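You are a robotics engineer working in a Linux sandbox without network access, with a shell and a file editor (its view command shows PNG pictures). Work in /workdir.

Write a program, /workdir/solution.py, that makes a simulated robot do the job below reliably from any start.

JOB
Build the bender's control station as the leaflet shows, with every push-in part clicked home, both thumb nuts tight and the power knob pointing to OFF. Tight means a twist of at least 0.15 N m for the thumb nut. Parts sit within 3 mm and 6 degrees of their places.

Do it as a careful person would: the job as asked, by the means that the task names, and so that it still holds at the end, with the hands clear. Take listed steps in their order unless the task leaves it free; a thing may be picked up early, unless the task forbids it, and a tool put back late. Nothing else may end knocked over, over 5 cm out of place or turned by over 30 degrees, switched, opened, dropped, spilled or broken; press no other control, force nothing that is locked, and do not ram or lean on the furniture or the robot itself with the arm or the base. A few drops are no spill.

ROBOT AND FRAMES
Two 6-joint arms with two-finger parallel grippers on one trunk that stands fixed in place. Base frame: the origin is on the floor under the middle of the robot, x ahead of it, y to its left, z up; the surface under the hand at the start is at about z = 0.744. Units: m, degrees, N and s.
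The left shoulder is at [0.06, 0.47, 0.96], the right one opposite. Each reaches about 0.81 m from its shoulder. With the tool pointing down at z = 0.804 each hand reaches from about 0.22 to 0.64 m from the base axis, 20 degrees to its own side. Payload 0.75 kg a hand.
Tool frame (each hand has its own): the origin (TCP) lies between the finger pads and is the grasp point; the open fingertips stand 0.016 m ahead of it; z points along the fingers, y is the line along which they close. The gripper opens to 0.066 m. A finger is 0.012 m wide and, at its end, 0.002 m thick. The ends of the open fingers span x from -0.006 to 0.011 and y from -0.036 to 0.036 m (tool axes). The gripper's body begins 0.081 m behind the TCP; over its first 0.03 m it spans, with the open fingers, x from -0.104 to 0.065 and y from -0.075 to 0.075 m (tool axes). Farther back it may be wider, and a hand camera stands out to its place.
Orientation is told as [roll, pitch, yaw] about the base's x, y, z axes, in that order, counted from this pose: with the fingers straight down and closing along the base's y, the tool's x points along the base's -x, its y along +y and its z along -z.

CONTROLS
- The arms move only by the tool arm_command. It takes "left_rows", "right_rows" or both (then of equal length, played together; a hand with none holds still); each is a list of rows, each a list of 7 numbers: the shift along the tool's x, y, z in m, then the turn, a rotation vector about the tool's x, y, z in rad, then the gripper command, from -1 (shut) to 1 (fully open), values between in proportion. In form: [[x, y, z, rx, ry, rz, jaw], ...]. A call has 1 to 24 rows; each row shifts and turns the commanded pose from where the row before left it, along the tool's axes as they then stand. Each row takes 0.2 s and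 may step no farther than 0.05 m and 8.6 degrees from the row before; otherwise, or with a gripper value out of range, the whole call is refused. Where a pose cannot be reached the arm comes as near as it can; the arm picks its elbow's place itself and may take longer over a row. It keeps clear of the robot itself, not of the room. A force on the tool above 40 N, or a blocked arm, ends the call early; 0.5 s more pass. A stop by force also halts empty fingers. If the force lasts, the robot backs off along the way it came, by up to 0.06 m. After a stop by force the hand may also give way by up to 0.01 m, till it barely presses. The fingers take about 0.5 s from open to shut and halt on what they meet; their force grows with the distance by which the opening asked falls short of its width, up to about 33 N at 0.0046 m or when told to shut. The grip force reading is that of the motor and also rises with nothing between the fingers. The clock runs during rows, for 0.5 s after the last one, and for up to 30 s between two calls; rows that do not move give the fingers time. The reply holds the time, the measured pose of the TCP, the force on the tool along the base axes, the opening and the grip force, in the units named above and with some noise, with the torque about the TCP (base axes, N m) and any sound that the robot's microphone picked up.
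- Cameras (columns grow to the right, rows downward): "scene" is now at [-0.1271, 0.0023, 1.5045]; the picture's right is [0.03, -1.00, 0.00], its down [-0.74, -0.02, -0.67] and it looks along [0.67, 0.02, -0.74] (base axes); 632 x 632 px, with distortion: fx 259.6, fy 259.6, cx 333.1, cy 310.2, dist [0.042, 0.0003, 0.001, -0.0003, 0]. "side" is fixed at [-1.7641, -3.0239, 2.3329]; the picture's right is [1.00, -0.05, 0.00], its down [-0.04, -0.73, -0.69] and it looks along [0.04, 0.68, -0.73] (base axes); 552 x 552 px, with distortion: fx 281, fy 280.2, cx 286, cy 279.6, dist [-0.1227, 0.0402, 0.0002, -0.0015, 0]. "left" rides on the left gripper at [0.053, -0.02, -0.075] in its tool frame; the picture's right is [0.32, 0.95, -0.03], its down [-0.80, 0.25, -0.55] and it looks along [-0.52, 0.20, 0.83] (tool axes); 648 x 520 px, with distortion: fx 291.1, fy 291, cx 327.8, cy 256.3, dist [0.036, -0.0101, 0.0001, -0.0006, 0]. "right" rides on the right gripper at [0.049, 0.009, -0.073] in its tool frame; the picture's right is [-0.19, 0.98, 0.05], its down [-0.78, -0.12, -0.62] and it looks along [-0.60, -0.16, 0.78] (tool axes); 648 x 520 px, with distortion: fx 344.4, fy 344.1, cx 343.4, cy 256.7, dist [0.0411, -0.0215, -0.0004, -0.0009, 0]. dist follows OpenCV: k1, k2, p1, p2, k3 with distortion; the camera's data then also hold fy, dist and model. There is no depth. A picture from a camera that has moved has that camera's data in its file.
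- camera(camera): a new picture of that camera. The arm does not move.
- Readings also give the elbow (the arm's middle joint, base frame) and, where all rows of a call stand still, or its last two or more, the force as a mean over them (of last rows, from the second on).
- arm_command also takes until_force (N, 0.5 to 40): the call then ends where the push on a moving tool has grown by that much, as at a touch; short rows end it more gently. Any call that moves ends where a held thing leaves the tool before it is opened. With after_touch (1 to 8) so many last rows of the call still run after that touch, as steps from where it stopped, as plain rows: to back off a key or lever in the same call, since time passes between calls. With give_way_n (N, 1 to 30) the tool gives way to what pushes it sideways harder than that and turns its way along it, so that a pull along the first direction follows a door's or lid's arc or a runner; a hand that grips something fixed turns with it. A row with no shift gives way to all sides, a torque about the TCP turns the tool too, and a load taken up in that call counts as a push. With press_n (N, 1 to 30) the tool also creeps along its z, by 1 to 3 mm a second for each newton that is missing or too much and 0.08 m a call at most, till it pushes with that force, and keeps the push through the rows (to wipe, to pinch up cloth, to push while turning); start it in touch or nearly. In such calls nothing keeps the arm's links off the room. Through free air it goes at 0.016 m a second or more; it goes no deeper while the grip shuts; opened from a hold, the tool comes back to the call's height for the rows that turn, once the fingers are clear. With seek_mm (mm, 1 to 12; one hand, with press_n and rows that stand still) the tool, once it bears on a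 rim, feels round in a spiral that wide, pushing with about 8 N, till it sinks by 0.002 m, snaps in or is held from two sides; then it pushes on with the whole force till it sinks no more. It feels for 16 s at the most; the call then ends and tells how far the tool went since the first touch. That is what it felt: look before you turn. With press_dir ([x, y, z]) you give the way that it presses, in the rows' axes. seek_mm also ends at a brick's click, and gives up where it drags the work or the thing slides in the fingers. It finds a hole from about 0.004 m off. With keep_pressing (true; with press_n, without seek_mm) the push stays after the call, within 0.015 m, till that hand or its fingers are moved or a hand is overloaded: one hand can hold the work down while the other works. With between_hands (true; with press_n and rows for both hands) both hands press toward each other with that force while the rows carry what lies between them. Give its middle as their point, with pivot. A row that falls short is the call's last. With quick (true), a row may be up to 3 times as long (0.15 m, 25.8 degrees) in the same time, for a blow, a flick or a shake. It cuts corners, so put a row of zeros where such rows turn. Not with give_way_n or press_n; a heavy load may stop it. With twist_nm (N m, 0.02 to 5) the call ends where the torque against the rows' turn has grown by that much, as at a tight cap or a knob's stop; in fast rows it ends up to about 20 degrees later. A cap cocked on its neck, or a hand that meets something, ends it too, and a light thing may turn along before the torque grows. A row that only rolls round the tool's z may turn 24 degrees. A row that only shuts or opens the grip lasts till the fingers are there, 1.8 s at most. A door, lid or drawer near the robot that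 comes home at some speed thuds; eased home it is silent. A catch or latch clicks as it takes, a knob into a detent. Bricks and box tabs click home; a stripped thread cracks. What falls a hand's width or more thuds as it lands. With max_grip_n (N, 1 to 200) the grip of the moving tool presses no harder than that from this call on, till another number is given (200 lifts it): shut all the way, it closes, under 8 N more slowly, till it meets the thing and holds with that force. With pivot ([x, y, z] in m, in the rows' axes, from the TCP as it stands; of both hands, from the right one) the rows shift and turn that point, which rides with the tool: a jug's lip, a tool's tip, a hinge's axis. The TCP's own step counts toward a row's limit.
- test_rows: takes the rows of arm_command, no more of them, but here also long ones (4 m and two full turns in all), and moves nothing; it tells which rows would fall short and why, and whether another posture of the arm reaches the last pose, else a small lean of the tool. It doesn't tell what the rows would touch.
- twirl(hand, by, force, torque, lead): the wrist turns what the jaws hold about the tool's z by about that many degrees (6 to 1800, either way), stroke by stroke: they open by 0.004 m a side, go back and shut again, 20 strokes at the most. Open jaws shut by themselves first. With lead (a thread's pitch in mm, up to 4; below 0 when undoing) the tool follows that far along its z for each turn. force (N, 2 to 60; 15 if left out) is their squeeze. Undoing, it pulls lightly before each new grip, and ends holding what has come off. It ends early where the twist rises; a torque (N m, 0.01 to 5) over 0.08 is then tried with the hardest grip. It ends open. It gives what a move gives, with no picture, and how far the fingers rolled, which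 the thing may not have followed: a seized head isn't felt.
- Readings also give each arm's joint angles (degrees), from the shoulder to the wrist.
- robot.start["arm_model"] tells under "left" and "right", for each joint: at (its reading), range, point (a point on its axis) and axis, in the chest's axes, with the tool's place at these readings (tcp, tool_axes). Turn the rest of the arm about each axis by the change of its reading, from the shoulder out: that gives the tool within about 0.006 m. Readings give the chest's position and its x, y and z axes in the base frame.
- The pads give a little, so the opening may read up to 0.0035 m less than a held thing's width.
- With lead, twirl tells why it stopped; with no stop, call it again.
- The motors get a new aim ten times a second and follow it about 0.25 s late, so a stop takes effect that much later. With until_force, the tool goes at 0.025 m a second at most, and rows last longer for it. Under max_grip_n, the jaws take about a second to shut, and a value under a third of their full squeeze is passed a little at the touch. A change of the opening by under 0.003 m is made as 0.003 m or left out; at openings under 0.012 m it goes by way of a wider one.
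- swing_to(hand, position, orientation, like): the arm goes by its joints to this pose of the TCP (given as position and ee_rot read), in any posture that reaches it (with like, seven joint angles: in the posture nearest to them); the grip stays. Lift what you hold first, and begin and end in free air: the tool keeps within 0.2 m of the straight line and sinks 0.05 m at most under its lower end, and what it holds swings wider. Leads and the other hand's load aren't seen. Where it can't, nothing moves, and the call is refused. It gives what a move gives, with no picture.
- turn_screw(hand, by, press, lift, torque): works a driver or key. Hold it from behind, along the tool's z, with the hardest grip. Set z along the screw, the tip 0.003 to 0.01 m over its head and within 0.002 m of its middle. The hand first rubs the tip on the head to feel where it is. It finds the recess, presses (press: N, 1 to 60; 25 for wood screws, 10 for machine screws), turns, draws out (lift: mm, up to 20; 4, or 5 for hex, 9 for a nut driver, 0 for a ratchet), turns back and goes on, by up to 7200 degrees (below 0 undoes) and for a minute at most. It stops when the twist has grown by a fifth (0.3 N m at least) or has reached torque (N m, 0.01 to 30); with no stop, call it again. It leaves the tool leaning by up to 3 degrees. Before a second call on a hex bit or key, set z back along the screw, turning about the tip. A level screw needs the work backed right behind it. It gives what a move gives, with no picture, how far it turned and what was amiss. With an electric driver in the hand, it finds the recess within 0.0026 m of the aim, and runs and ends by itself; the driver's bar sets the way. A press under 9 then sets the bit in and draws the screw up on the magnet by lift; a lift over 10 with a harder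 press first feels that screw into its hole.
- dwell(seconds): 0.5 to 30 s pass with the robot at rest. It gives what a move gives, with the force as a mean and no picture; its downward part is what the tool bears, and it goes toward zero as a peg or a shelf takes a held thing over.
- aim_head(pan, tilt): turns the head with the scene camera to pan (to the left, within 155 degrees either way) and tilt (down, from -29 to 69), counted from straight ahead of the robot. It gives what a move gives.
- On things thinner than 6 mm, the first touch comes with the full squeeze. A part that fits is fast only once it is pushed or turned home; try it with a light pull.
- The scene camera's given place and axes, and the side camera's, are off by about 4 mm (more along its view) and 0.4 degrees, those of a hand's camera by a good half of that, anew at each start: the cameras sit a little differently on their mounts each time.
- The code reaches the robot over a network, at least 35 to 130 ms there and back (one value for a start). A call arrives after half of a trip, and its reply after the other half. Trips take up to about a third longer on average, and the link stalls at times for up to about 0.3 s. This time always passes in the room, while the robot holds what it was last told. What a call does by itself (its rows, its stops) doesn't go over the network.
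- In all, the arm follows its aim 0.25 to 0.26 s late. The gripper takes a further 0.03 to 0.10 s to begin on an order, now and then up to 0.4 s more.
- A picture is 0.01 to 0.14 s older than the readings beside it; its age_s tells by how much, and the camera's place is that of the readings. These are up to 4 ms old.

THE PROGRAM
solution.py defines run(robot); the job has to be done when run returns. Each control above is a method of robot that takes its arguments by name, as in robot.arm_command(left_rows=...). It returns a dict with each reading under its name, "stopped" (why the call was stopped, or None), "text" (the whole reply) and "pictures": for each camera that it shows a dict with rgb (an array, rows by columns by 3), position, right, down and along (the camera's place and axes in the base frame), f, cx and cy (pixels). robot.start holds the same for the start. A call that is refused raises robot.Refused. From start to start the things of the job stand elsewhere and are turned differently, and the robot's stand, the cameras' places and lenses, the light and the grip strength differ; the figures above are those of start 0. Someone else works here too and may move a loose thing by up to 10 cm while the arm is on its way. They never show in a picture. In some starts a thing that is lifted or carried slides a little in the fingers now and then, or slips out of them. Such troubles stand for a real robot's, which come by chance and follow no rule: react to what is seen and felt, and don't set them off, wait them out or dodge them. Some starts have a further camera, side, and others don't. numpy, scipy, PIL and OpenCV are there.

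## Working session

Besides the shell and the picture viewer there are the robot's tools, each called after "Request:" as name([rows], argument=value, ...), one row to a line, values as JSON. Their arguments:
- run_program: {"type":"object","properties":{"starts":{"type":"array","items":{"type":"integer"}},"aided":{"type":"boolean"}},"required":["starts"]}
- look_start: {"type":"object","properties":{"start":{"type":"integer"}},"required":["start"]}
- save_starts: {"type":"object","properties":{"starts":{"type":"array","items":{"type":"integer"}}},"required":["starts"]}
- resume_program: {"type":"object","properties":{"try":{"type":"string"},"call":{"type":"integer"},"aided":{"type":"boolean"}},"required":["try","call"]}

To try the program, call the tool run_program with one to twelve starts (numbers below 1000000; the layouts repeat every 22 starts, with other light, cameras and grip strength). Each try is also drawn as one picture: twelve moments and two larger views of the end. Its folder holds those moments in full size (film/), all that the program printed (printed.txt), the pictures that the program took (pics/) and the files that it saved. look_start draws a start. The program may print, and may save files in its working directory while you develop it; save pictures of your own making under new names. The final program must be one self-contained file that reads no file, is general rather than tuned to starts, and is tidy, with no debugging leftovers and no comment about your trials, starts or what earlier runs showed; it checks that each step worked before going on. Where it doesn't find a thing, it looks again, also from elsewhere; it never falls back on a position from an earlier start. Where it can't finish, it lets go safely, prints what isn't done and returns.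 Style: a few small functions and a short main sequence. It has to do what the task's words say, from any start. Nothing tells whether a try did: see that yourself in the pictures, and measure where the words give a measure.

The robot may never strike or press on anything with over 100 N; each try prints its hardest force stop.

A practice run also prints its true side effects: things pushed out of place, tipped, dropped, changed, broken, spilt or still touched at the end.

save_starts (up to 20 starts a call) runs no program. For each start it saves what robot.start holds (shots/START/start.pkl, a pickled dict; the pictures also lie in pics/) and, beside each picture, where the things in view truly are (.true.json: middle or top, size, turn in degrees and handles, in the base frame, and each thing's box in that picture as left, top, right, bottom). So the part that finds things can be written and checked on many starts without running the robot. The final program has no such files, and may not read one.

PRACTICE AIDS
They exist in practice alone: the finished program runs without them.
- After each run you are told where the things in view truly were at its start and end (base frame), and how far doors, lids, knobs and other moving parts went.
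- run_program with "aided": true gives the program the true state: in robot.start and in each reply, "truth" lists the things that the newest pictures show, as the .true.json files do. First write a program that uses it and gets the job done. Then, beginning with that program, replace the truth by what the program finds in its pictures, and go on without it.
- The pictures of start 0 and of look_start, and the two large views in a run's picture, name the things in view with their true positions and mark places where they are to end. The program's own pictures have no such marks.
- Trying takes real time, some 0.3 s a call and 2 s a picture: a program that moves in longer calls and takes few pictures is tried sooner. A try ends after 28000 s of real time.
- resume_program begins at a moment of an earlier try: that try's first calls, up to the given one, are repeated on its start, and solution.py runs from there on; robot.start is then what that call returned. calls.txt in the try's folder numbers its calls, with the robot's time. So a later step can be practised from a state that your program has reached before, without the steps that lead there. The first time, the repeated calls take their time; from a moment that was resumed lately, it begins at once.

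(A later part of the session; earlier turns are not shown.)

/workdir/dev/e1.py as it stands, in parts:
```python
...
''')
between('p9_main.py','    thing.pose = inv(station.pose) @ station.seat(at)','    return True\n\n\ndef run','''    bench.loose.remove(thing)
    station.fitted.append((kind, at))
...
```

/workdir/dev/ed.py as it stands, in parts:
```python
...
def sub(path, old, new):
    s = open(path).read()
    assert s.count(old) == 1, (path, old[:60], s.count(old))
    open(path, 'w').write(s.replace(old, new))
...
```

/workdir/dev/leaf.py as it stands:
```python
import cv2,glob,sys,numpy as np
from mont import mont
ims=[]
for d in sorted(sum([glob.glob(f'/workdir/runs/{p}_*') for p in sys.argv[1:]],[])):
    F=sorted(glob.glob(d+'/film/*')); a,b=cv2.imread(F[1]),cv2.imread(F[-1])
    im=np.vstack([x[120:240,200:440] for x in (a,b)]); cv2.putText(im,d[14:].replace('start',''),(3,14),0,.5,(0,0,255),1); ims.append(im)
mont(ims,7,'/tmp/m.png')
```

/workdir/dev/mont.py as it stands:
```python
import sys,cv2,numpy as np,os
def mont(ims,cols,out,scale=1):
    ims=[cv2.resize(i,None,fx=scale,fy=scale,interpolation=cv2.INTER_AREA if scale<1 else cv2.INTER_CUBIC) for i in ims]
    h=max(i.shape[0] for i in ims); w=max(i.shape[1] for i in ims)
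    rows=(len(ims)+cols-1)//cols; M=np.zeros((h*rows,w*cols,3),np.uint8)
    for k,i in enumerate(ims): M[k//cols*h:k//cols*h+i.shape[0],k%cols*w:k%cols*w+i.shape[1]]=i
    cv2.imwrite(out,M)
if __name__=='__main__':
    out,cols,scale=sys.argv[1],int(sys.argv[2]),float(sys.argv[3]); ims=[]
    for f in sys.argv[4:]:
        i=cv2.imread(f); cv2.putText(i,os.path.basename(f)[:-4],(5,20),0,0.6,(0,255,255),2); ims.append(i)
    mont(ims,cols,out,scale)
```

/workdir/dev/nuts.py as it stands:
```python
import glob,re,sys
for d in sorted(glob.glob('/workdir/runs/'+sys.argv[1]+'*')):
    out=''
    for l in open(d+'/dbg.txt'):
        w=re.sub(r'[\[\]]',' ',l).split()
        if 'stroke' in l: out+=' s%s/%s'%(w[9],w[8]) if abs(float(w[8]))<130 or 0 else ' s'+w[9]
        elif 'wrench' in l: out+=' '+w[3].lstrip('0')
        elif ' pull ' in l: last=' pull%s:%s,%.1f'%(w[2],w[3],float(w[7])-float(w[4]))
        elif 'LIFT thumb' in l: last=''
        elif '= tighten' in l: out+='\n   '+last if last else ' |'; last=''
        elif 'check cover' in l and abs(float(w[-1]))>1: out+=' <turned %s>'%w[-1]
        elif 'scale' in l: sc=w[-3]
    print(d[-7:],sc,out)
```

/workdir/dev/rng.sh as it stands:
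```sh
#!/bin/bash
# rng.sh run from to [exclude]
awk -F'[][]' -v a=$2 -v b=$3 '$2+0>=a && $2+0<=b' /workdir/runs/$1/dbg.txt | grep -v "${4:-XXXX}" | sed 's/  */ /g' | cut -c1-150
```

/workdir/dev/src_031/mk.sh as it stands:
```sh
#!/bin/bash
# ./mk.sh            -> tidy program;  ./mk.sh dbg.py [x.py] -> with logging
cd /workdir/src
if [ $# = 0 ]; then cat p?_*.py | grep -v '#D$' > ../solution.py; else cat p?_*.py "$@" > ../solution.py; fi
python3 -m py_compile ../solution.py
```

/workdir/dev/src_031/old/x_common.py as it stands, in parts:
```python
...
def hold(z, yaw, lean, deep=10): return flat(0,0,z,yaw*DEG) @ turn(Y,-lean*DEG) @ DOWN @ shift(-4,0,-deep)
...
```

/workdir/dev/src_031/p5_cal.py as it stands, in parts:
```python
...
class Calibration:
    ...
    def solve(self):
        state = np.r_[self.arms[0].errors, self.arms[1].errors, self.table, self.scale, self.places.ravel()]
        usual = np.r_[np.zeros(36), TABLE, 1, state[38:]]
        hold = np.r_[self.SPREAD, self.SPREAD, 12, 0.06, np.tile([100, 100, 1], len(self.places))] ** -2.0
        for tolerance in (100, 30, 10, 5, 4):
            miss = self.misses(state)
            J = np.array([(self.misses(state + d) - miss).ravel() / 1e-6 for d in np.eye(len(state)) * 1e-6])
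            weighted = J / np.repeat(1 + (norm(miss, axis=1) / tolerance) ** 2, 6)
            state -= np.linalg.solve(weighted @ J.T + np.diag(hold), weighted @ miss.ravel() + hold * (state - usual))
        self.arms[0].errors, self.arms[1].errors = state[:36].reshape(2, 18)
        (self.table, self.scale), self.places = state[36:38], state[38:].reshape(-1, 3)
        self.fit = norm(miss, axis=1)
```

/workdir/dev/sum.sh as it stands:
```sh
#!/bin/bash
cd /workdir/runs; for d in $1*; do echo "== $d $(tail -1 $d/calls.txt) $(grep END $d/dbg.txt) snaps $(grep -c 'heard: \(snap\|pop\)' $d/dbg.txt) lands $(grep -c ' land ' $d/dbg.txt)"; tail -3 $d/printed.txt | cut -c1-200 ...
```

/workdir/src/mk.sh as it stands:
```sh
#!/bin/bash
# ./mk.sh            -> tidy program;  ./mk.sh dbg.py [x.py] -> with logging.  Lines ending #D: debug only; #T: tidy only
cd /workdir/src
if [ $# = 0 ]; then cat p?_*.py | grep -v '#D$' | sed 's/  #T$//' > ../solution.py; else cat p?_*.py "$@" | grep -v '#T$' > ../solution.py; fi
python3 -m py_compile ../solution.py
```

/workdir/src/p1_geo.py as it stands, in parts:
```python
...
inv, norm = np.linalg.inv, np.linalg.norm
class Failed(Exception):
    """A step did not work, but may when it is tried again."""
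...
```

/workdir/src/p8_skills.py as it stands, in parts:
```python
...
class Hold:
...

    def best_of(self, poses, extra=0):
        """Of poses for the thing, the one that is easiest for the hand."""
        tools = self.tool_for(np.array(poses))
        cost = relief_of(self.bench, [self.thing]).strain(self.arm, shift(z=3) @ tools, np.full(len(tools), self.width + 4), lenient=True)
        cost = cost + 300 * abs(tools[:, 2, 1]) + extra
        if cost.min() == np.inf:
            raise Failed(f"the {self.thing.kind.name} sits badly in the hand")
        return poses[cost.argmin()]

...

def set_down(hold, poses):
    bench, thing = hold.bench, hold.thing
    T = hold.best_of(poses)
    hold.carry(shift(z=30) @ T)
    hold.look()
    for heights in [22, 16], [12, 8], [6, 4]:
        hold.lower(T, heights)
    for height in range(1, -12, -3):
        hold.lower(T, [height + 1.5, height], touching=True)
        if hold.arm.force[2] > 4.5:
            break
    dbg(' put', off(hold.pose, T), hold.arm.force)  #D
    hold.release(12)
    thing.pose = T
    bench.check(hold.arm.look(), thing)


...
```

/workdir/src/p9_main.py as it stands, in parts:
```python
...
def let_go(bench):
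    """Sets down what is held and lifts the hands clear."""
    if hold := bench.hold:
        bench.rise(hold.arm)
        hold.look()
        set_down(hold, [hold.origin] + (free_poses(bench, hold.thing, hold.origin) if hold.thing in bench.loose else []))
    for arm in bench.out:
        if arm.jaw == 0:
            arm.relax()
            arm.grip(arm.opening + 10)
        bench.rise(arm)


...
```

```bash
cd /workdir/dev; ./rng.sh 044_start89 1547 1680 "  press\|=====\| grip \|lifted" | cut -c1-120 | head -40; rm -rf ../runs/043*/pics ../runs/044*/pics; grep -h " lifted" ../runs/043*/dbg.txt | sed 's/.*lifted //' | grep -v cover | awk -F'[][]' '{n=split($2,a," "); print a[n]}' | sort -n | sed -n '1,3p;$p'; grep -h " lifted cover" ../runs/043*/dbg.txt
```

```text
[1548] LIFT power knob [ 374. -425. 754.] right lean 39 [ -10. 39. 106. 29. 74. -158.]
[1552] check power knob 0.47 [ 0.39 -0. -0. -0. -0. -0.11]
[1558] gripped 36.5 of 37.2 [-0.11 -0.4 0.75 -0.2 0. -0.04] N 32.8
[1560] held power knob 0.49 0.51 [0.17 0.01 0.52] [ 0.32 0.09 -0.14 -0.07 0.24 0.4 ] 36.5
[1567] held power knob 0.49 0.53 [-0.69 -0.16 -0.33] [-0.29 0.05 -0.64 -0.02 0.35 -0.57] 36.5
[1572] put [-2.23 0.59 -0.69 0.24 0.09 0.22] [-0.8 -1.2 5.8]
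[1576] check power knob 0.67 [-1.64 0.56 -0. 0. -0. 0.33]
[1577] LIFT power knob [ 368. -419. 754.] right lean 26 [ 25. 21. 134. -48. 38. 130.]
[1581] check power knob 0.57 [ 0.43 1.21 -0. 0. 0. 2.62]
[1588] gripped 36.5 of 37.2 [-0.03 0.13 0.09 -0.35 0.1 0.02] N 32.8
[1590] held power knob 0.47 0.60 [ 0.48 -0.07 -0.68] [ 0.4 -0.3 0.67 -0.05 0.18 0.28] 36.5
[1596] held power knob 0.46 0.49 [ 0.29 -0.08 0.52] [ 0.17 -0.07 0.63 -0.01 0.37 -0.22] 36.5
[1601] put [-0.17 -0.03 -0.1 0.07 0.06 0.25] [-0.4 -0.7 8. ]
[1605] check power knob 0.60 [-0.71 -0.31 -0. -0. 0. -1.86]
[1606] LIFT power knob [ 369. -420. 756.] right lean 15 [ 17. 17. 132. -25. 35. 104.]
[1610] check power knob 0.57 [ 0.16 0.28 -0. 0. -0. -0.39]
[1619] gripped 11.8 of 13.0 [ 0.7 -0.89 -0.21 0.09 0.15 -0.34] N 33.1
[1621] held power knob 0.64 0.66 [-0.23 0.15 0.83] [-0.4 0.09 0.72 -0.16 0.08 1.01] 11.8
[1627] held power knob 0.36 0.61 SLID [ 0.39 0.29 -1.32] [ 0.69 -0.13 4.13 -0.31 -0.1 -0.64] 11.8
[1627] check cover 0.76 [-1.02 0.47 -0.2 -0.01 0.16 0.19]
[1630] watch 0.80 [ 0.5 -0.31 0.57 -0.13 -0.14 -0.04]
[1630] gauge [ 0.4 -1.31 0. ] 2.06
[1633] land 0 [-0.34 0.53] 8.8 -> [0.36 0.17] sunk 5.1 -3.5 1.4 [ 0.6 -0.5 1.7]
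[1635] >> heard: snap
[1638] LIFT green button cap [ 478. -196. 752.] right lean 0 [31. 44. 79. 4. 60. 32.]
[1644] check green button cap 0.67 [ 0.2 -0.28 -0. 0. 0. 3.67]
[1653] gripped 23.2 of 24.4 [ 1.72 -1.15 1.07 0.23 0.3 -0.1 ] N 33.2
[1655] held green button cap 0.65 0.68 [ 0.24 0.04 -0.04] [ 0.05 -0.02 0.45 -0.05 0.22 -0.03] 23.2
[1660] held green button cap 0.59 0.61 [ 0.05 0.1 -0.01] [-0.1 0.03 0.4 -0.02 0.18 0. ] 23.2
[1660] check cover 0.78 [ 0.21 -0.27 0.21 -0.02 -0.06 0.04]
[1663] watch 0.80 [ 0.5 -0.26 -0.08 -0.13 -0.11 -0.06]
[1663] gauge [-0.02 0. 0.01] 2.37
[1671] land 4 [0.26 0.61] -0.5 -> [0.07 0.23] sunk 3.3 -6.5 0.9 [0.5 4.1 1.7]
[1674] >> heard: snap
[1677] LIFT black button cap [ 525. -102. 752.] right lean 7 [ 35. 56. 54. 7. 66. 154.]
-4.8
-4.7
-4.6
-0.9
[638]  lifted cover [-1.8  0.5 -4.3]
[752]  lifted cover [ 1.5  0.4 -4.3]
[669]  lifted cover [ 0.4  0.  -5.8]
[775]  lifted cover [ 0.2 -0.6 -5.1]
[815]  lifted cover [-0.2 -0.5 -5.4]
[985]  lifted cover [-0.8 -0.8 -5.8]
[785]  lifted cover [-1.4  0.8 -5.5]
[749]  lifted cover [-2.7  2.  -4. ]
[766]  lifted cover [12.8 -3.4 -2.3]
[709]  lifted cover [-0.2 -0.5 -5.2]
```

```bash
cd /workdir/dev && cat > e.py <<'E'
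from ed import *
sub('p5_cal.py','''        self.fit = norm(miss, axis=1)
''','')
sub('p8_skills.py','def best_of(self, poses, extra=0):','def best_of(self, poses, extra=0, anyhow=False):')
sub('p8_skills.py','''        if cost.min() == np.inf:
            raise Failed(f"the {self.thing''','''        if cost.min() == np.inf and not anyhow:
            raise Failed(f"the {self.thing''')
sub('p8_skills.py','def set_down(hold, poses):','def set_down(hold, poses, anyhow=False):')
sub('p8_skills.py','T = hold.best_of(poses)','T = hold.best_of(poses, anyhow=anyhow)')
sub('p9_main.py','if hold.thing in bench.loose else []))','if hold.thing in bench.loose else []), anyhow=True)')
E
python3 e.py; cd ../src; grep -n "\.fit\b" *.py; ./mk.sh dbg.py
```

```text
(no output)
```

Request:
run_program(starts=[107,108,109,110,111,113,114,115,117,118,120,125])

```text
start 107: the program ran to its end; ended at 2433 s after 1408 calls; force stops 0; side effects: none; picture: runs/045_start107/film.png
truly, at the start (base frame, m): control station base middle [0.455, 0.08, 0.783], turned -94.0 degrees; control station cover middle [0.581, 0.386, 0.782], turned -100.0 degrees; plug-in relay middle [0.456, -0.155, 0.768], turned -10.0 degrees; plug-in relay middle [0.653, -0.098, 0.768], turned -114.0 degrees; fuse carrier middle [0.416, -0.192, 0.763], turned 105.0 degrees; fuse carrier middle [0.432, -0.224, 0.763], turned 120.0 degrees; fuse carrier middle [0.505, -0.236, 0.763], turned -91.0 degrees; green contact block middle [0.596, -0.097, 0.766], turned -166.0 degrees; green contact block middle [0.612, -0.14, 0.766], turned -75.0 degrees; red contact block middle [0.617, 0.015, 0.766], turned -99.0 degrees; green button cap middle [0.379, -0.255, 0.758], turned -61.0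 degrees; black button cap middle [0.454, 0.229, 0.758], turned -62.0 degrees; stop button cap middle [0.662, -0.202, 0.763], turned -58.0 degrees; power knob middle [0.381, 0.367, 0.762], turned -128.0 degrees; pilot bulb middle [0.465, -0.342, 0.758], turned -96.0 degrees; lamp lens middle [0.539, -0.163, 0.759], turned -77.0 degrees
truly, at the end (base frame, m): control station base middle [0.302, -0.003, 0.783], turned -93.0 degrees; control station cover middle [0.302, -0.003, 0.788], turned -93.0 degrees; green button cap middle [0.282, 0.02, 0.823], turned 25.0 degrees; black button cap middle [0.279, -0.024, 0.823], turned 129.0 degrees; stop button cap middle [0.277, -0.068, 0.828], turned 43.0 degrees; power knob middle [0.285, 0.064, 0.827], turned -93.0 degrees; lamp lens middle [0.335, -0.005, 0.827], turned -175.0 degrees; thumb nut middle [0.329, -0.102, 0.82], turned 96.0 degrees; thumb nut middle [0.338, 0.094, 0.82], turned -76.0 degrees
The control station is built.

start 108: the program ran to its end; ended at 2544 s after 1439 calls; force stops 0; side effects: none; picture: runs/045_start108/film.png
truly, at the start (base frame, m): control station base middle [0.476, -0.05, 0.776], turned -64.0 degrees; control station cover middle [0.618, 0.311, 0.774], turned -87.0 degrees; plug-in relay middle [0.374, -0.348, 0.759], turned 0.0 degrees; plug-in relay middle [0.564, -0.362, 0.759], turned 15.0 degrees; fuse carrier middle [0.493, 0.304, 0.753], turned -110.0 degrees; fuse carrier middle [0.719, -0.388, 0.753], turned -168.0 degrees; fuse carrier middle [0.507, -0.276, 0.753], turned -89.0 degrees; green contact block middle [0.45, -0.235, 0.757], turned -85.0 degrees; green contact block middle [0.636, -0.365, 0.757], turned 144.0 degrees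; red contact block middle [0.443, -0.328, 0.757], turned -78.0 degrees; green button cap middle [0.453, -0.42, 0.748], turned -83.0 degrees; black button cap middle [0.602, -0.28, 0.748], turned -61.0 degrees; stop button cap middle [0.722, -0.282, 0.753], turned -82.0 degrees; power knob middle [0.636, -0.141, 0.752], turned -93.0 degrees; pilot bulb middle [0.584, -0.239, 0.747], turned -80.0 degrees; lamp lens middle [0.345, 0.351, 0.749], turned -91.0 degrees
truly, at the end (base frame, m): control station base middle [0.31, -0.037, 0.776], turned -75.0 degrees; control station cover middle [0.311, -0.038, 0.78], turned -75.0 degrees; green button cap middle [0.282, -0.02, 0.819], turned 37.0 degrees; black button cap middle [0.294, -0.067, 0.819], turned 72.0 degrees; stop button cap middle [0.306, -0.113, 0.824], turned 86.0 degrees; power knob middle [0.271, 0.027, 0.823], turned -74.0 degrees; lamp lens middle [0.346, -0.029, 0.823], turned -80.0 degrees; thumb nut middle [0.37, -0.132, 0.815], turned -109.0 degrees; thumb nut middle [0.317, 0.074, 0.815], turned -165.0 degrees
The control station is built.

start 109: the program ran to its end; ended at 2927 s after 1636 calls; force stops 0; side effects: none; picture: runs/045_start109/film.png
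truly, at the start (base frame, m): control station base middle [0.501, 0.07, 0.767], turned -75.0 degrees; control station cover middle [0.546, 0.424, 0.766], turned -87.0 degrees; plug-in relay middle [0.542, -0.13, 0.752], turned -154.0 degrees; plug-in relay middle [0.535, -0.362, 0.752], turned 29.0 degrees; fuse carrier middle [0.38, -0.278, 0.747], turned -57.0 degrees; fuse carrier middle [0.38, -0.027, 0.747], turned -89.0 degrees; fuse carrier middle [0.548, -0.171, 0.747], turned -86.0 degrees; green contact block middle [0.405, 0.47, 0.749], turned 84.0 degrees; green contact block middle [0.603, -0.159, 0.749], turned 128.0 degrees; red contact block middle [0.417, -0.111, 0.749], turned -52.0 degrees; green button cap middle [0.402, -0.182, 0.742], turned -72.0 degrees; black button cap middle [0.577, -0.272, 0.742], turned -78.0 degrees; stop button cap middle [0.579, -0.085, 0.747], turned -35.0 degrees; power knob middle [0.637, -0.233, 0.746], turned -111.0 degrees; lamp lens middle [0.546, -0.21, 0.743], turned -90.0 degrees; thumb nut middle [0.44, 0.283, 0.739], turned -75.0 degrees
truly, at the end (base frame, m): control station base middle [0.306, 0.004, 0.767], turned -84.0 degrees; control station cover middle [0.306, 0.004, 0.771], turned -84.0 degrees; green button cap middle [0.283, 0.023, 0.806], turned -22.0 degrees; black button cap middle [0.287, -0.02, 0.806], turned 47.0 degrees; stop button cap middle [0.291, -0.064, 0.811], turned 153.0 degrees; power knob middle [0.28, 0.067, 0.81], turned -85.0 degrees; lamp lens middle [0.339, 0.007, 0.81], turned -143.0 degrees; thumb nut middle [0.327, 0.104, 0.803], turned 85.0 degrees; thumb nut middle [0.346, -0.09, 0.803], turned 175.0 degrees
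The control station is built.

start 110: the program ran to its end; ended at 2865 s after 1551 calls; force stops 0; side effects: none; picture: runs/045_start110/film.png
truly, at the start (base frame, m): control station base middle [0.535, 0.02, 0.782], turned -100.0 degrees; control station cover middle [0.572, 0.31, 0.781], turned -77.0 degrees; plug-in relay middle [0.423, -0.074, 0.766], turned 150.0 degrees; plug-in relay middle [0.51, -0.259, 0.766], turned 177.0 degrees; fuse carrier middle [0.555, -0.175, 0.761], turned -172.0 degrees; fuse carrier middle [0.51, -0.219, 0.761], turned -66.0 degrees; fuse carrier middle [0.557, -0.279, 0.761], turned -58.0 degrees; green contact block middle [0.575, -0.219, 0.764], turned 93.0 degrees; green contact block middle [0.626, -0.146, 0.764], turned -6.0 degrees; red contact block middle [0.343, -0.209, 0.764], turned -94.0 degrees; green button cap middle [0.388, -0.387, 0.756], turned -99.0 degrees; black button cap middle [0.373, 0.239, 0.756], turned -118.0 degrees; stop button cap middle [0.515, -0.318, 0.761], turned -78.0 degrees; power knob middle [0.352, 0.365, 0.76], turned -80.0 degrees; pilot bulb middle [0.292, 0.3, 0.755], turned -44.0 degrees; lamp lens middle [0.583, -0.344, 0.757], turned -76.0 degrees
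truly, at the end (base frame, m): control station base middle [0.319, -0.03, 0.782], turned -87.0 degrees; control station cover middle [0.319, -0.031, 0.787], turned -87.0 degrees; green button cap middle [0.295, -0.009, 0.823], turned -5.0 degrees; black button cap middle [0.298, -0.055, 0.823], turned 140.0 degrees; stop button cap middle [0.3, -0.101, 0.828], turned -165.0 degrees; power knob middle [0.294, 0.037, 0.827], turned -87.0 degrees; lamp lens middle [0.354, -0.029, 0.827], turned 34.0 degrees; thumb nut middle [0.346, 0.074, 0.82], turned -141.0 degrees; thumb nut middle [0.357, -0.131, 0.82], turned 36.0 degrees
The control station is built.

start 111: the program ran to its end; ended at 2481 s after 1414 calls; force stops 0; side effects: none; picture: runs/045_start111/film.png
truly, at the start (base frame, m): control station base middle [0.448, 0.147, 0.78], turned -79.0 degrees; control station cover middle [0.508, 0.462, 0.778], turned -87.0 degrees; plug-in relay middle [0.552, -0.142, 0.763], turned -60.0 degrees; plug-in relay middle [0.623, -0.101, 0.763], turned -89.0 degrees; fuse carrier middle [0.533, -0.055, 0.757], turned -53.0 degrees; fuse carrier middle [0.415, -0.032, 0.757], turned 108.0 degrees; fuse carrier middle [0.703, -0.219, 0.757], turned 5.0 degrees; green contact block middle [0.572, -0.086, 0.761], turned 105.0 degrees; green contact block middle [0.638, -0.184, 0.761], turned 35.0 degrees; red contact block middle [0.372, -0.07, 0.761], turned -106.0 degrees; green button cap middle [0.47, -0.203, 0.752], turned -64.0 degrees; black button cap middle [0.518, -0.111, 0.752], turned -89.0 degrees; stop button cap middle [0.435, -0.095, 0.757], turned -64.0 degrees; power knob middle [0.57, 0.009, 0.756], turned -100.0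 degrees; pilot bulb middle [0.374, 0.375, 0.752], turned -71.0 degrees; lamp lens middle [0.249, 0.48, 0.753], turned -86.0 degrees
truly, at the end (base frame, m): control station base middle [0.314, 0.034, 0.78], turned -82.0 degrees; control station cover middle [0.314, 0.034, 0.785], turned -82.0 degrees; green button cap middle [0.287, 0.054, 0.823], turned -129.0 degrees; black button cap middle [0.294, 0.006, 0.823], turned 12.0 degrees; stop button cap middle [0.301, -0.042, 0.829], turned -146.0 degrees; power knob middle [0.281, 0.102, 0.828], turned -82.0 degrees; lamp lens middle [0.35, 0.039, 0.828], turned 178.0 degrees; thumb nut middle [0.332, 0.145, 0.82], turned -108.0 degrees; thumb nut middle [0.364, -0.068, 0.82], turned 9.0 degrees
The control station is built.

start 113: the program ran to its end; ended at 2456 s after 1391 calls; force stops 0; side effects: none; picture: runs/045_start113/film.png
truly, at the start (base frame, m): control station base middle [0.526, 0.007, 0.78], turned -73.0 degrees; control station cover middle [0.602, 0.304, 0.779], turned -112.0 degrees; plug-in relay middle [0.56, -0.178, 0.764], turned -109.0 degrees; plug-in relay middle [0.513, -0.287, 0.764], turned 24.0 degrees; fuse carrier middle [0.608, -0.273, 0.758], turned 175.0 degrees; fuse carrier middle [0.6, -0.224, 0.758], turned -107.0 degrees; fuse carrier middle [0.66, -0.251, 0.758], turned 179.0 degrees; green contact block middle [0.338, -0.122, 0.762], turned -113.0 degrees; green contact block middle [0.379, -0.208, 0.762], turned -102.0 degrees; red contact block middle [0.396, -0.316, 0.762], turned -81.0 degrees; green button cap middle [0.403, 0.331, 0.753], turned -88.0 degrees; black button cap middle [0.464, 0.248, 0.753], turned -90.0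 degrees; stop button cap middle [0.596, -0.37, 0.758], turned -118.0 degrees; power knob middle [0.635, -0.181, 0.757], turned -80.0 degrees; pilot bulb middle [0.515, -0.359, 0.753], turned -80.0 degrees; lamp lens middle [0.393, -0.14, 0.754], turned -99.0 degrees
truly, at the end (base frame, m): control station base middle [0.304, -0.003, 0.78], turned -80.0 degrees; control station cover middle [0.304, -0.004, 0.785], turned -80.0 degrees; green button cap middle [0.277, 0.015, 0.823], turned 88.0 degrees; black button cap middle [0.286, -0.031, 0.823], turned -5.0 degrees; stop button cap middle [0.294, -0.078, 0.828], turned 163.0 degrees; power knob middle [0.27, 0.062, 0.827], turned -79.0 degrees; lamp lens middle [0.339, 0.002, 0.827], turned 10.0 degrees; thumb nut middle [0.318, 0.106, 0.819], turned 165.0 degrees; thumb nut middle [0.356, -0.101, 0.819], turned 0.0 degrees
The control station is built.

start 114: the program ran to its end; ended at 2714 s after 1553 calls; force stops 0; side effects: none; picture: runs/045_start114/film.png
truly, at the start (base frame, m): control station base middle [0.472, 0.18, 0.785], turned -69.0 degrees; control station cover middle [0.583, 0.371, 0.784], turned -83.0 degrees; plug-in relay middle [0.673, 0.154, 0.769], turned -97.0 degrees; plug-in relay middle [0.636, 0.01, 0.769], turned -80.0 degrees; fuse carrier middle [0.539, -0.038, 0.763], turned -98.0 degrees; fuse carrier middle [0.382, 0.313, 0.763], turned 66.0 degrees; fuse carrier middle [0.45, 0.516, 0.763], turned 146.0 degrees; green contact block middle [0.389, -0.106, 0.766], turned -57.0 degrees; green contact block middle [0.477, -0.099, 0.766], turned -72.0 degrees; red contact block middle [0.391, -0.012, 0.766], turned -95.0 degrees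; green button cap middle [0.493, -0.138, 0.758], turned -30.0 degrees; black button cap middle [0.714, -0.189, 0.758], turned -85.0 degrees; stop button cap middle [0.459, -0.215, 0.763], turned -98.0 degrees; power knob middle [0.593, -0.115, 0.762], turned -56.0 degrees; pilot bulb middle [0.667, -0.067, 0.758], turned -64.0 degrees; lamp lens middle [0.624, -0.066, 0.759], turned -89.0 degrees
truly, at the end (base frame, m): control station base middle [0.313, 0.005, 0.785], turned -85.0 degrees; control station cover middle [0.313, 0.004, 0.79], turned -85.0 degrees; green button cap middle [0.288, 0.025, 0.827], turned 140.0 degrees; black button cap middle [0.293, -0.021, 0.827], turned -158.0 degrees; stop button cap middle [0.297, -0.067, 0.832], turned -22.0 degrees; power knob middle [0.285, 0.072, 0.831], turned -84.0 degrees; lamp lens middle [0.348, 0.008, 0.831], turned 61.0 degrees; thumb nut middle [0.336, 0.111, 0.823], turned 122.0 degrees; thumb nut middle [0.355, -0.095, 0.823], turned 112.0 degrees
The control station is built.

start 115: the program ran to its end; ended at 2666 s after 1517 calls; force stops 0; side effects: none; picture: runs/045_start115/film.png
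truly, at the start (base frame, m): control station base middle [0.574, -0.019, 0.769], turned -105.0 degrees; control station cover middle [0.629, 0.256, 0.768], turned -104.0 degrees; plug-in relay middle [0.595, -0.188, 0.754], turned -102.0 degrees; plug-in relay middle [0.395, -0.238, 0.754], turned 6.0 degrees; fuse carrier middle [0.443, -0.258, 0.749], turned -52.0 degrees; fuse carrier middle [0.356, -0.073, 0.749], turned 71.0 degrees; fuse carrier middle [0.419, 0.326, 0.749], turned -115.0 degrees; green contact block middle [0.529, -0.243, 0.752], turned 70.0 degrees; green contact block middle [0.697, -0.296, 0.752], turned -113.0 degrees; red contact block middle [0.584, -0.29, 0.752], turned -170.0 degrees; green button cap middle [0.389, -0.369, 0.744], turned -110.0 degrees; black button cap middle [0.54, -0.332, 0.744], turned -124.0 degrees; stop button cap middle [0.64, -0.352, 0.749], turned -138.0 degrees; power knob middle [0.484, -0.305, 0.748], turned -89.0 degrees; pilot bulb middle [0.411, 0.378, 0.744], turned -124.0 degrees; lamp lens middle [0.521, -0.173, 0.745], turned -115.0 degrees
truly, at the end (base frame, m): control station base middle [0.314, -0.002, 0.769], turned -88.0 degrees; control station cover middle [0.314, -0.003, 0.774], turned -88.0 degrees; green button cap middle [0.292, 0.019, 0.808], turned -47.0 degrees; black button cap middle [0.294, -0.025, 0.808], turned -62.0 degrees; stop button cap middle [0.295, -0.069, 0.813], turned 61.0 degrees; power knob middle [0.292, 0.062, 0.812], turned -89.0 degrees; lamp lens middle [0.347, -0.001, 0.812], turned 140.0 degrees; thumb nut middle [0.348, -0.098, 0.805], turned 11.0 degrees; thumb nut middle [0.342, 0.096, 0.805], turned -22.0 degrees
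The control station is built.

start 117: the program ran to its end; ended at 2491 s after 1452 calls; force stops 1, the hardest at 42 N; side effects: none; picture: runs/045_start117/film.png
truly, at the start (base frame, m): control station base middle [0.473, -0.016, 0.77], turned -52.0 degrees; control station cover middle [0.613, 0.244, 0.768], turned -80.0 degrees; plug-in relay middle [0.284, -0.174, 0.755], turned -158.0 degrees; plug-in relay middle [0.346, -0.202, 0.755], turned -41.0 degrees; fuse carrier middle [0.317, -0.342, 0.75], turned -20.0 degrees; fuse carrier middle [0.432, -0.344, 0.75], turned -28.0 degrees; fuse carrier middle [0.563, -0.32, 0.75], turned -72.0 degrees; green contact block middle [0.597, -0.216, 0.752], turned -1.0 degrees; green contact block middle [0.544, -0.436, 0.752], turned 73.0 degrees; red contact block middle [0.54, -0.271, 0.752], turned -129.0 degrees; green button cap middle [0.396, -0.431, 0.745], turned -140.0 degrees; black button cap middle [0.485, -0.266, 0.745], turned -126.0 degrees; stop button cap middle [0.473, -0.202, 0.75], turned -123.0 degrees; power knob middle [0.664, -0.264, 0.749], turned -106.0 degrees; lamp lens middle [0.474, 0.328, 0.746], turned -131.0 degrees; thumb nut middle [0.35, 0.135, 0.742], turned -100.0 degrees
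truly, at the end (base frame, m): control station base middle [0.315, 0.0, 0.77], turned -81.0 degrees; control station cover middle [0.315, 0.0, 0.774], turned -81.0 degrees; green button cap middle [0.291, 0.018, 0.809], turned -103.0 degrees; black button cap middle [0.298, -0.025, 0.809], turned -89.0 degrees; stop button cap middle [0.304, -0.068, 0.814], turned 22.0 degrees; power knob middle [0.285, 0.062, 0.813], turned -81.0 degrees; lamp lens middle [0.348, 0.005, 0.813], turned 177.0 degrees; thumb nut middle [0.331, 0.101, 0.806], turned -17.0 degrees; thumb nut middle [0.361, -0.091, 0.806], turned -63.0 degrees
The control station is built.

start 118: the program ran to its end; ended at 2404 s after 1359 calls; force stops 0; side effects: none; picture: runs/045_start118/film.png
truly, at the start (base frame, m): control station base middle [0.423, 0.071, 0.77], turned -107.0 degrees; control station cover middle [0.568, 0.329, 0.769], turned -79.0 degrees; plug-in relay middle [0.665, -0.159, 0.756], turned -87.0 degrees; plug-in relay middle [0.532, -0.164, 0.756], turned -151.0 degrees; fuse carrier middle [0.579, -0.077, 0.75], turned -100.0 degrees; fuse carrier middle [0.361, -0.143, 0.75], turned 105.0 degrees; fuse carrier middle [0.599, -0.14, 0.75], turned -36.0 degrees; green contact block middle [0.378, -0.077, 0.753], turned -110.0 degrees; green contact block middle [0.356, 0.426, 0.753], turned -85.0 degrees; red contact block middle [0.515, -0.277, 0.753], turned 145.0 degrees; green button cap middle [0.674, -0.316, 0.746], turned -102.0 degrees; black button cap middle [0.438, -0.298, 0.746], turned -103.0 degrees; stop button cap middle [0.672, -0.208, 0.75], turned -63.0 degrees; power knob middle [0.612, -0.207, 0.749], turned -99.0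 degrees; pilot bulb middle [0.395, 0.351, 0.745], turned -82.0 degrees; lamp lens middle [0.382, -0.198, 0.746], turned -96.0 degrees
truly, at the end (base frame, m): control station base middle [0.31, 0.033, 0.77], turned -91.0 degrees; control station cover middle [0.31, 0.032, 0.775], turned -91.0 degrees; green button cap middle [0.289, 0.055, 0.81], turned -14.0 degrees; black button cap middle [0.288, 0.011, 0.81], turned -178.0 degrees; stop button cap middle [0.287, -0.033, 0.815], turned 87.0 degrees; power knob middle [0.291, 0.099, 0.814], turned -89.0 degrees; lamp lens middle [0.343, 0.032, 0.814], turned 55.0 degrees; thumb nut middle [0.343, 0.13, 0.807], turned -86.0 degrees; thumb nut middle [0.339, -0.066, 0.807], turned 26.0 degrees
The control station is built.

start 120: the program ran to its end; ended at 2548 s after 1490 calls; force stops 0; side effects: none; picture: runs/045_start120/film.png
truly, at the start (base frame, m): control station base middle [0.493, 0.076, 0.78], turned -85.0 degrees; control station cover middle [0.64, 0.391, 0.779], turned -72.0 degrees; plug-in relay middle [0.376, -0.153, 0.765], turned 172.0 degrees; plug-in relay middle [0.344, -0.075, 0.765], turned 20.0 degrees; fuse carrier middle [0.371, 0.027, 0.76], turned -82.0 degrees; fuse carrier middle [0.537, -0.116, 0.76], turned -61.0 degrees; fuse carrier middle [0.631, -0.114, 0.76], turned -24.0 degrees; green contact block middle [0.61, -0.02, 0.763], turned -10.0 degrees; green contact block middle [0.574, -0.251, 0.763], turned 90.0 degrees; red contact block middle [0.455, -0.126, 0.763], turned -33.0 degrees; green button cap middle [0.426, -0.232, 0.756], turned -76.0 degrees; black button cap middle [0.534, -0.191, 0.756], turned -106.0 degrees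; stop button cap middle [0.646, -0.213, 0.76], turned -104.0 degrees; power knob middle [0.657, -0.301, 0.759], turned -60.0 degrees; pilot bulb middle [0.447, 0.266, 0.755], turned -88.0 degrees; lamp lens middle [0.438, 0.351, 0.756], turned -86.0 degrees
truly, at the end (base frame, m): control station base middle [0.306, -0.031, 0.78], turned -89.0 degrees; control station cover middle [0.307, -0.031, 0.784], turned -89.0 degrees; green button cap middle [0.285, -0.01, 0.819], turned 120.0 degrees; black button cap middle [0.286, -0.053, 0.819], turned 77.0 degrees; stop button cap middle [0.287, -0.096, 0.823], turned 1.0 degrees; power knob middle [0.286, 0.033, 0.822], turned -88.0 degrees; lamp lens middle [0.339, -0.031, 0.822], turned 19.0 degrees; thumb nut middle [0.335, 0.065, 0.815], turned 4.0 degrees; thumb nut middle [0.339, -0.126, 0.815], turned 79.0 degrees
The control station is built.

start 125: the program ran to its end; ended at 2451 s after 1415 calls; force stops 0; side effects: none; picture: runs/045_start125/film.png
truly, at the start (base frame, m): control station base middle [0.479, -0.065, 0.773], turned -96.0 degrees; control station cover middle [0.629, 0.202, 0.772], turned -77.0 degrees; plug-in relay middle [0.566, -0.224, 0.758], turned -57.0 degrees; plug-in relay middle [0.497, -0.309, 0.758], turned -18.0 degrees; fuse carrier middle [0.485, -0.221, 0.753], turned -136.0 degrees; fuse carrier middle [0.42, -0.203, 0.753], turned -93.0 degrees; fuse carrier middle [0.274, -0.252, 0.753], turned 107.0 degrees; green contact block middle [0.559, -0.343, 0.756], turned -76.0 degrees; green contact block middle [0.462, -0.263, 0.756], turned 77.0 degrees; red contact block middle [0.35, -0.26, 0.756], turned -89.0 degrees; green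 button cap middle [0.447, -0.375, 0.748], turned -142.0 degrees; black button cap middle [0.501, 0.269, 0.748], turned -108.0 degrees; stop button cap middle [0.643, -0.323, 0.753], turned -119.0 degrees; power knob middle [0.617, -0.377, 0.752], turned -124.0 degrees; pilot bulb middle [0.361, 0.216, 0.747], turned -105.0 degrees; lamp lens middle [0.338, -0.336, 0.749], turned -107.0 degrees
truly, at the end (base frame, m): control station base middle [0.309, 0.002, 0.773], turned -88.0 degrees; control station cover middle [0.309, 0.002, 0.778], turned -88.0 degrees; plug-in relay middle [0.339, 0.021, 0.769], turned 92.0 degrees; plug-in relay middle [0.337, 0.063, 0.769], turned -88.0 degrees; green contact block middle [0.283, 0.023, 0.767], turned 93.0 degrees; green button cap middle [0.287, 0.023, 0.813], turned -22.0 degrees; black button cap middle [0.289, -0.022, 0.813], turned -16.0 degrees; stop button cap middle [0.29, -0.066, 0.818], turned 45.0 degrees; power knob middle [0.287, 0.067, 0.817], turned -88.0 degrees; lamp lens middle [0.343, 0.003, 0.817], turned -60.0 degrees; thumb nut middle [0.345, -0.095, 0.81], turned -173.0 degrees; thumb nut middle [0.337, 0.102, 0.81], turned 102.0 degrees
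The control station is built.
```

```bash
cd /workdir/dev && sed -i 's/TROUBLE\\|SLID\\|>>/TROUBLE\\|>>/' sum.sh && ./sum.sh 045 2>&1 | grep -v "is built" | cut -c1-130; python3 nuts.py 045 | cut -c1-160; python3 leaf.py 045; python3 - <<'E'
import cv2,glob,numpy as np,sys
sys.path.insert(0,'/workdir/dev')
from mont import mont
ims=[]
for d in sorted(glob.glob('/workdir/runs/045_*')):
    im=cv2.imread(d+'/end.jpg')[:,648:]; im=im[0:300,80:600].copy(); cv2.putText(im,d[-3:],(3,20),0,.7,(0,255,255),2); ims.append(im)
mont(ims,4,'/tmp/n.png',0.8)
E
```

```text
== 045_start107 1408 2432.5 s swing_to [1406] END cpu 361 MB 328 snaps 14 lands 18
[982]    >> stopped in row 7 (right hand): the held thing left the tool; the commanded pose is now the measured one
[982] TROUBLE the thumb nut is not where it was
== 045_start108 1439 2544.2 s swing_to [1437] END cpu 281 MB 330 snaps 14 lands 18
[1104] TROUBLE the pilot bulb is not where it was
== 045_start109 1636 2926.7 s swing_to [1634] END cpu 372 MB 390 snaps 14 lands 22
[1482] TROUBLE the stop button cap is not where it was
== 045_start110 1551 2864.8 s swing_to [1549] END cpu 362 MB 1295 snaps 14 lands 17
[1110] TROUBLE the power knob is not where it was
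== 045_start111 1414 2481.0 s swing_to [1412] END cpu 383 MB 359 snaps 14 lands 18
== 045_start113 1391 2456.0 s swing_to [1389] END cpu 351 MB 323 snaps 14 lands 17
[393] TROUBLE the hand does not get to the relay
[770]    >> stopped in row 7 (left hand): the held thing left the tool; the commanded pose is now the measured one
[770] TROUBLE the thumb nut is not where it was
[808] TROUBLE the thumb nut has moved
== 045_start114 1553 2714.2 s swing_to [1551] END cpu 412 MB 314 snaps 14 lands 18
[1205] TROUBLE the lamp lens has moved
== 045_start115 1517 2666.2 s swing_to [1515] END cpu 298 MB 351 snaps 14 lands 23
== 045_start117 1452 2491.0 s swing_to [1450] END cpu 278 MB 332 snaps 14 lands 23
[1174]    >> stopped in row 4 (left hand): the force on the tool passed its limit at 42 N (the readings are from after the stop); 
[1179] TROUBLE the pilot bulb does not go in
== 045_start118 1359 2403.7 s swing_to [1357] END cpu 313 MB 327 snaps 14 lands 17
[1137] TROUBLE the lamp lens is not where it was
== 045_start120 1490 2547.9 s swing_to [1488] END cpu 423 MB 348 snaps 14 lands 19
[830]    >> stopped in row 5 (left hand): the held thing left the tool; the commanded pose is now the measured one
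[830] TROUBLE the left hand is caught
[830] TROUBLE the cover is not where it was
== 045_start125 1415 2450.8 s swing_to [1413] END cpu 267 MB 329 snaps 14 lands 23
tart107 0.977 
    pull6:0.2,-2.7 s0.05 s0.04 s0.02 s0.02 s0.08 s0.04 s0.03 s-0.19/89 .14 .25 .29 .34 .31 .39 .41
    pull6:0.1,-2.9 s-0.02 s0.01 | s-0.01 s0.02 | s0.04 s-0.01 s0.02 s-0.09/-92 | <turned -1.04> s-0.21/-120 .25 .28 .4 .38
tart108 1.065 
    pull4:0.2,-3.4 s0.04 s0.0 | <turned 1.09> s-0.03 s0.0 | <turned 1.04> s-0.01 s-0.02 | s0.02 s-0.11/-37 | s-0.25/122 .16 .31 .39 .39
    pull6:0.1,-4.5 s0.01 s0.05 | s0.06 s0.04 s-0.02 s0.0 s0.06 s-0.19/48 | s-0.26 .37 .33 .28 .25 .25 .17 .18 .14 .17 .28 .34 .4
tart109 0.974 
    pull6:0.3,-2.6 s-0.05 s0.0 | s0.02 s0.04 s0.0 s0.01 | s0.02 s0.12 .13 .13 .19 .2 .2 .17 .21 .1 .19 .2 .29 .27 .28 .3 .35 .3
    pull4:-0.4,-2.6 s0.04 s0.04 s0.02 s0.06 s0.04 s0.07 s0.02 s0.02 s-0.17/-108 | s-0.15 .27 .23 .19 .18 .12 .1 .16 .24 .32 .35 .4
tart110 1.022 
    pull8:0.1,-3.1 <turned 1.02> s0.02 s0.06 | s0.05 s0.03 s0.07 s0.04 s0.02 s-0.01 s-0.06/-11 .05 .15 .17 .13 .17 .23 .27 .3 .36 .35
    pull8:0.5,-3.2 s-0.01 s0.06 | s0.04 s0.0 s0.04 s0.05 s0.03 | s0.03 s-0.21/29 | s-0.27 .24 .31 .33 .33 .4 .4
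tart111 1.080 
    pull6:0.3,-7.3 s0.06 s0.01 | s0.03 s0.06 s0.03 s0.02 | s-0.23/104 .26 .11 .15 .16 .22 .27 .32 .39 .43
    pull4:-0.4,-3.2 s0.02 s0.06 | s0.05 s0.03 | s0.0 s0.03 s-0.04/-116 .03 .09 .09 .1 .16 .21 .12 .19 .2 .1 .11 .24 .28 .37 .35
tart113 1.054 
    pull6:0.1,-4.5 s-0.01 s0.06 | s0.01 s0.07 | s0.01 s0.04 | s0.01 s-0.28/-32 | s-0.16 .16 .26 .26 .34 .39
    pull6:-0.2,-2.9 s0.03 s0.05 s0.02 | s0.04 s0.03 | s0.04 s0.03 | s-0.15/31 .16 .2 .32 .4 .44
tart114 1.034 
    pull6:0.0,-2.9 s0.02 s0.08 | s0.0 s0.02 | s-0.02 s0.01 | s-0.19/-18 .34 .37
    pull6:0.3,-3.1 s0.02 s0.03 s0.04 | s-0.01 s0.04 | s0.03 s-0.2/16 | s-0.16 .32 .33 .23 .25 .19 .13 .13 .27 .3 .29 .37 .42
tart115 0.970 
    pull4:-0.1,-2.9 s0.05 s0.03 | s0.05 s0.06 | s0.0 s-0.13/-104 | s-0.14 .22 .28 .18 .19 .11 .05 .17 .26 .27 .32 .35 .38
    pull10:0.5,-2.7 s0.04 s-0.01 | s0.07 s0.02 s0.03 s-0.18/87 | s-0.27/-128 .33 .39 .36
tart117 0.969 
    pull4:0.2,-4.6 s0.05 s0.02 s0.01 s0.01 s0.04 | s-0.01 s-0.17/-128 .11 .18 .21 .27 .34 .36
    pull6:0.2,-2.9 s0.04 s0.08 s0.05 s0.05 | s0.02 s0.1 | s-0.21 .15 .11 .11 .13 .21 .37 .31 .34 .37
tart118 0.978 
    pull14:1.2,-3.6 <turned 1.17> s0.01 s0.03 | s0.04 s0.02 s0.07 s-0.01 s0.05 s-0.15/42 | <turned -1.19> s-0.16 .28 .22 .23 .2 .18 .1 .12 .22 .24 .26 .33 .32 .
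    pull8:1.1,-2.7 s0.04 s0.04 | s0.01 s0.01 | s0.06 s0.06 | s0.04 s-0.08/-42 .29 .21 .23 .17 .17 .09 .14 .2 .31 .38 .36
tart120 0.952 
    pull6:-0.0,-2.8 s0.02 s0.01 | s0.04 s0.01 | s0.06 s-0.16/-40 | s-0.06 .29 .19 .15 .12 .14 .14 .22 .27 .3 .34 .37
    pull12:1.2,-2.8 s0.07 s0.05 | s0.07 s0.05 | s0.06 s-0.19/40 | s-0.13 .22 .21 .21 .17 .06 .16 .2 .22 .29 .28 .37 .4
tart125 0.984 
    pull12:0.7,-2.7 <turned 1.16> s0.03 s0.01 | s0.07 s0.04 s0.03 s0.01 s-0.15/-10 | s-0.03 .22 .23 .16 .1 .07 .06 .25 .29 .34 .42
    pull4:0.1,-2.8 s0.02 s0.0 s0.04 | s0.03 s0.09 | s0.05 s-0.2/25 .33 .39 .4
```

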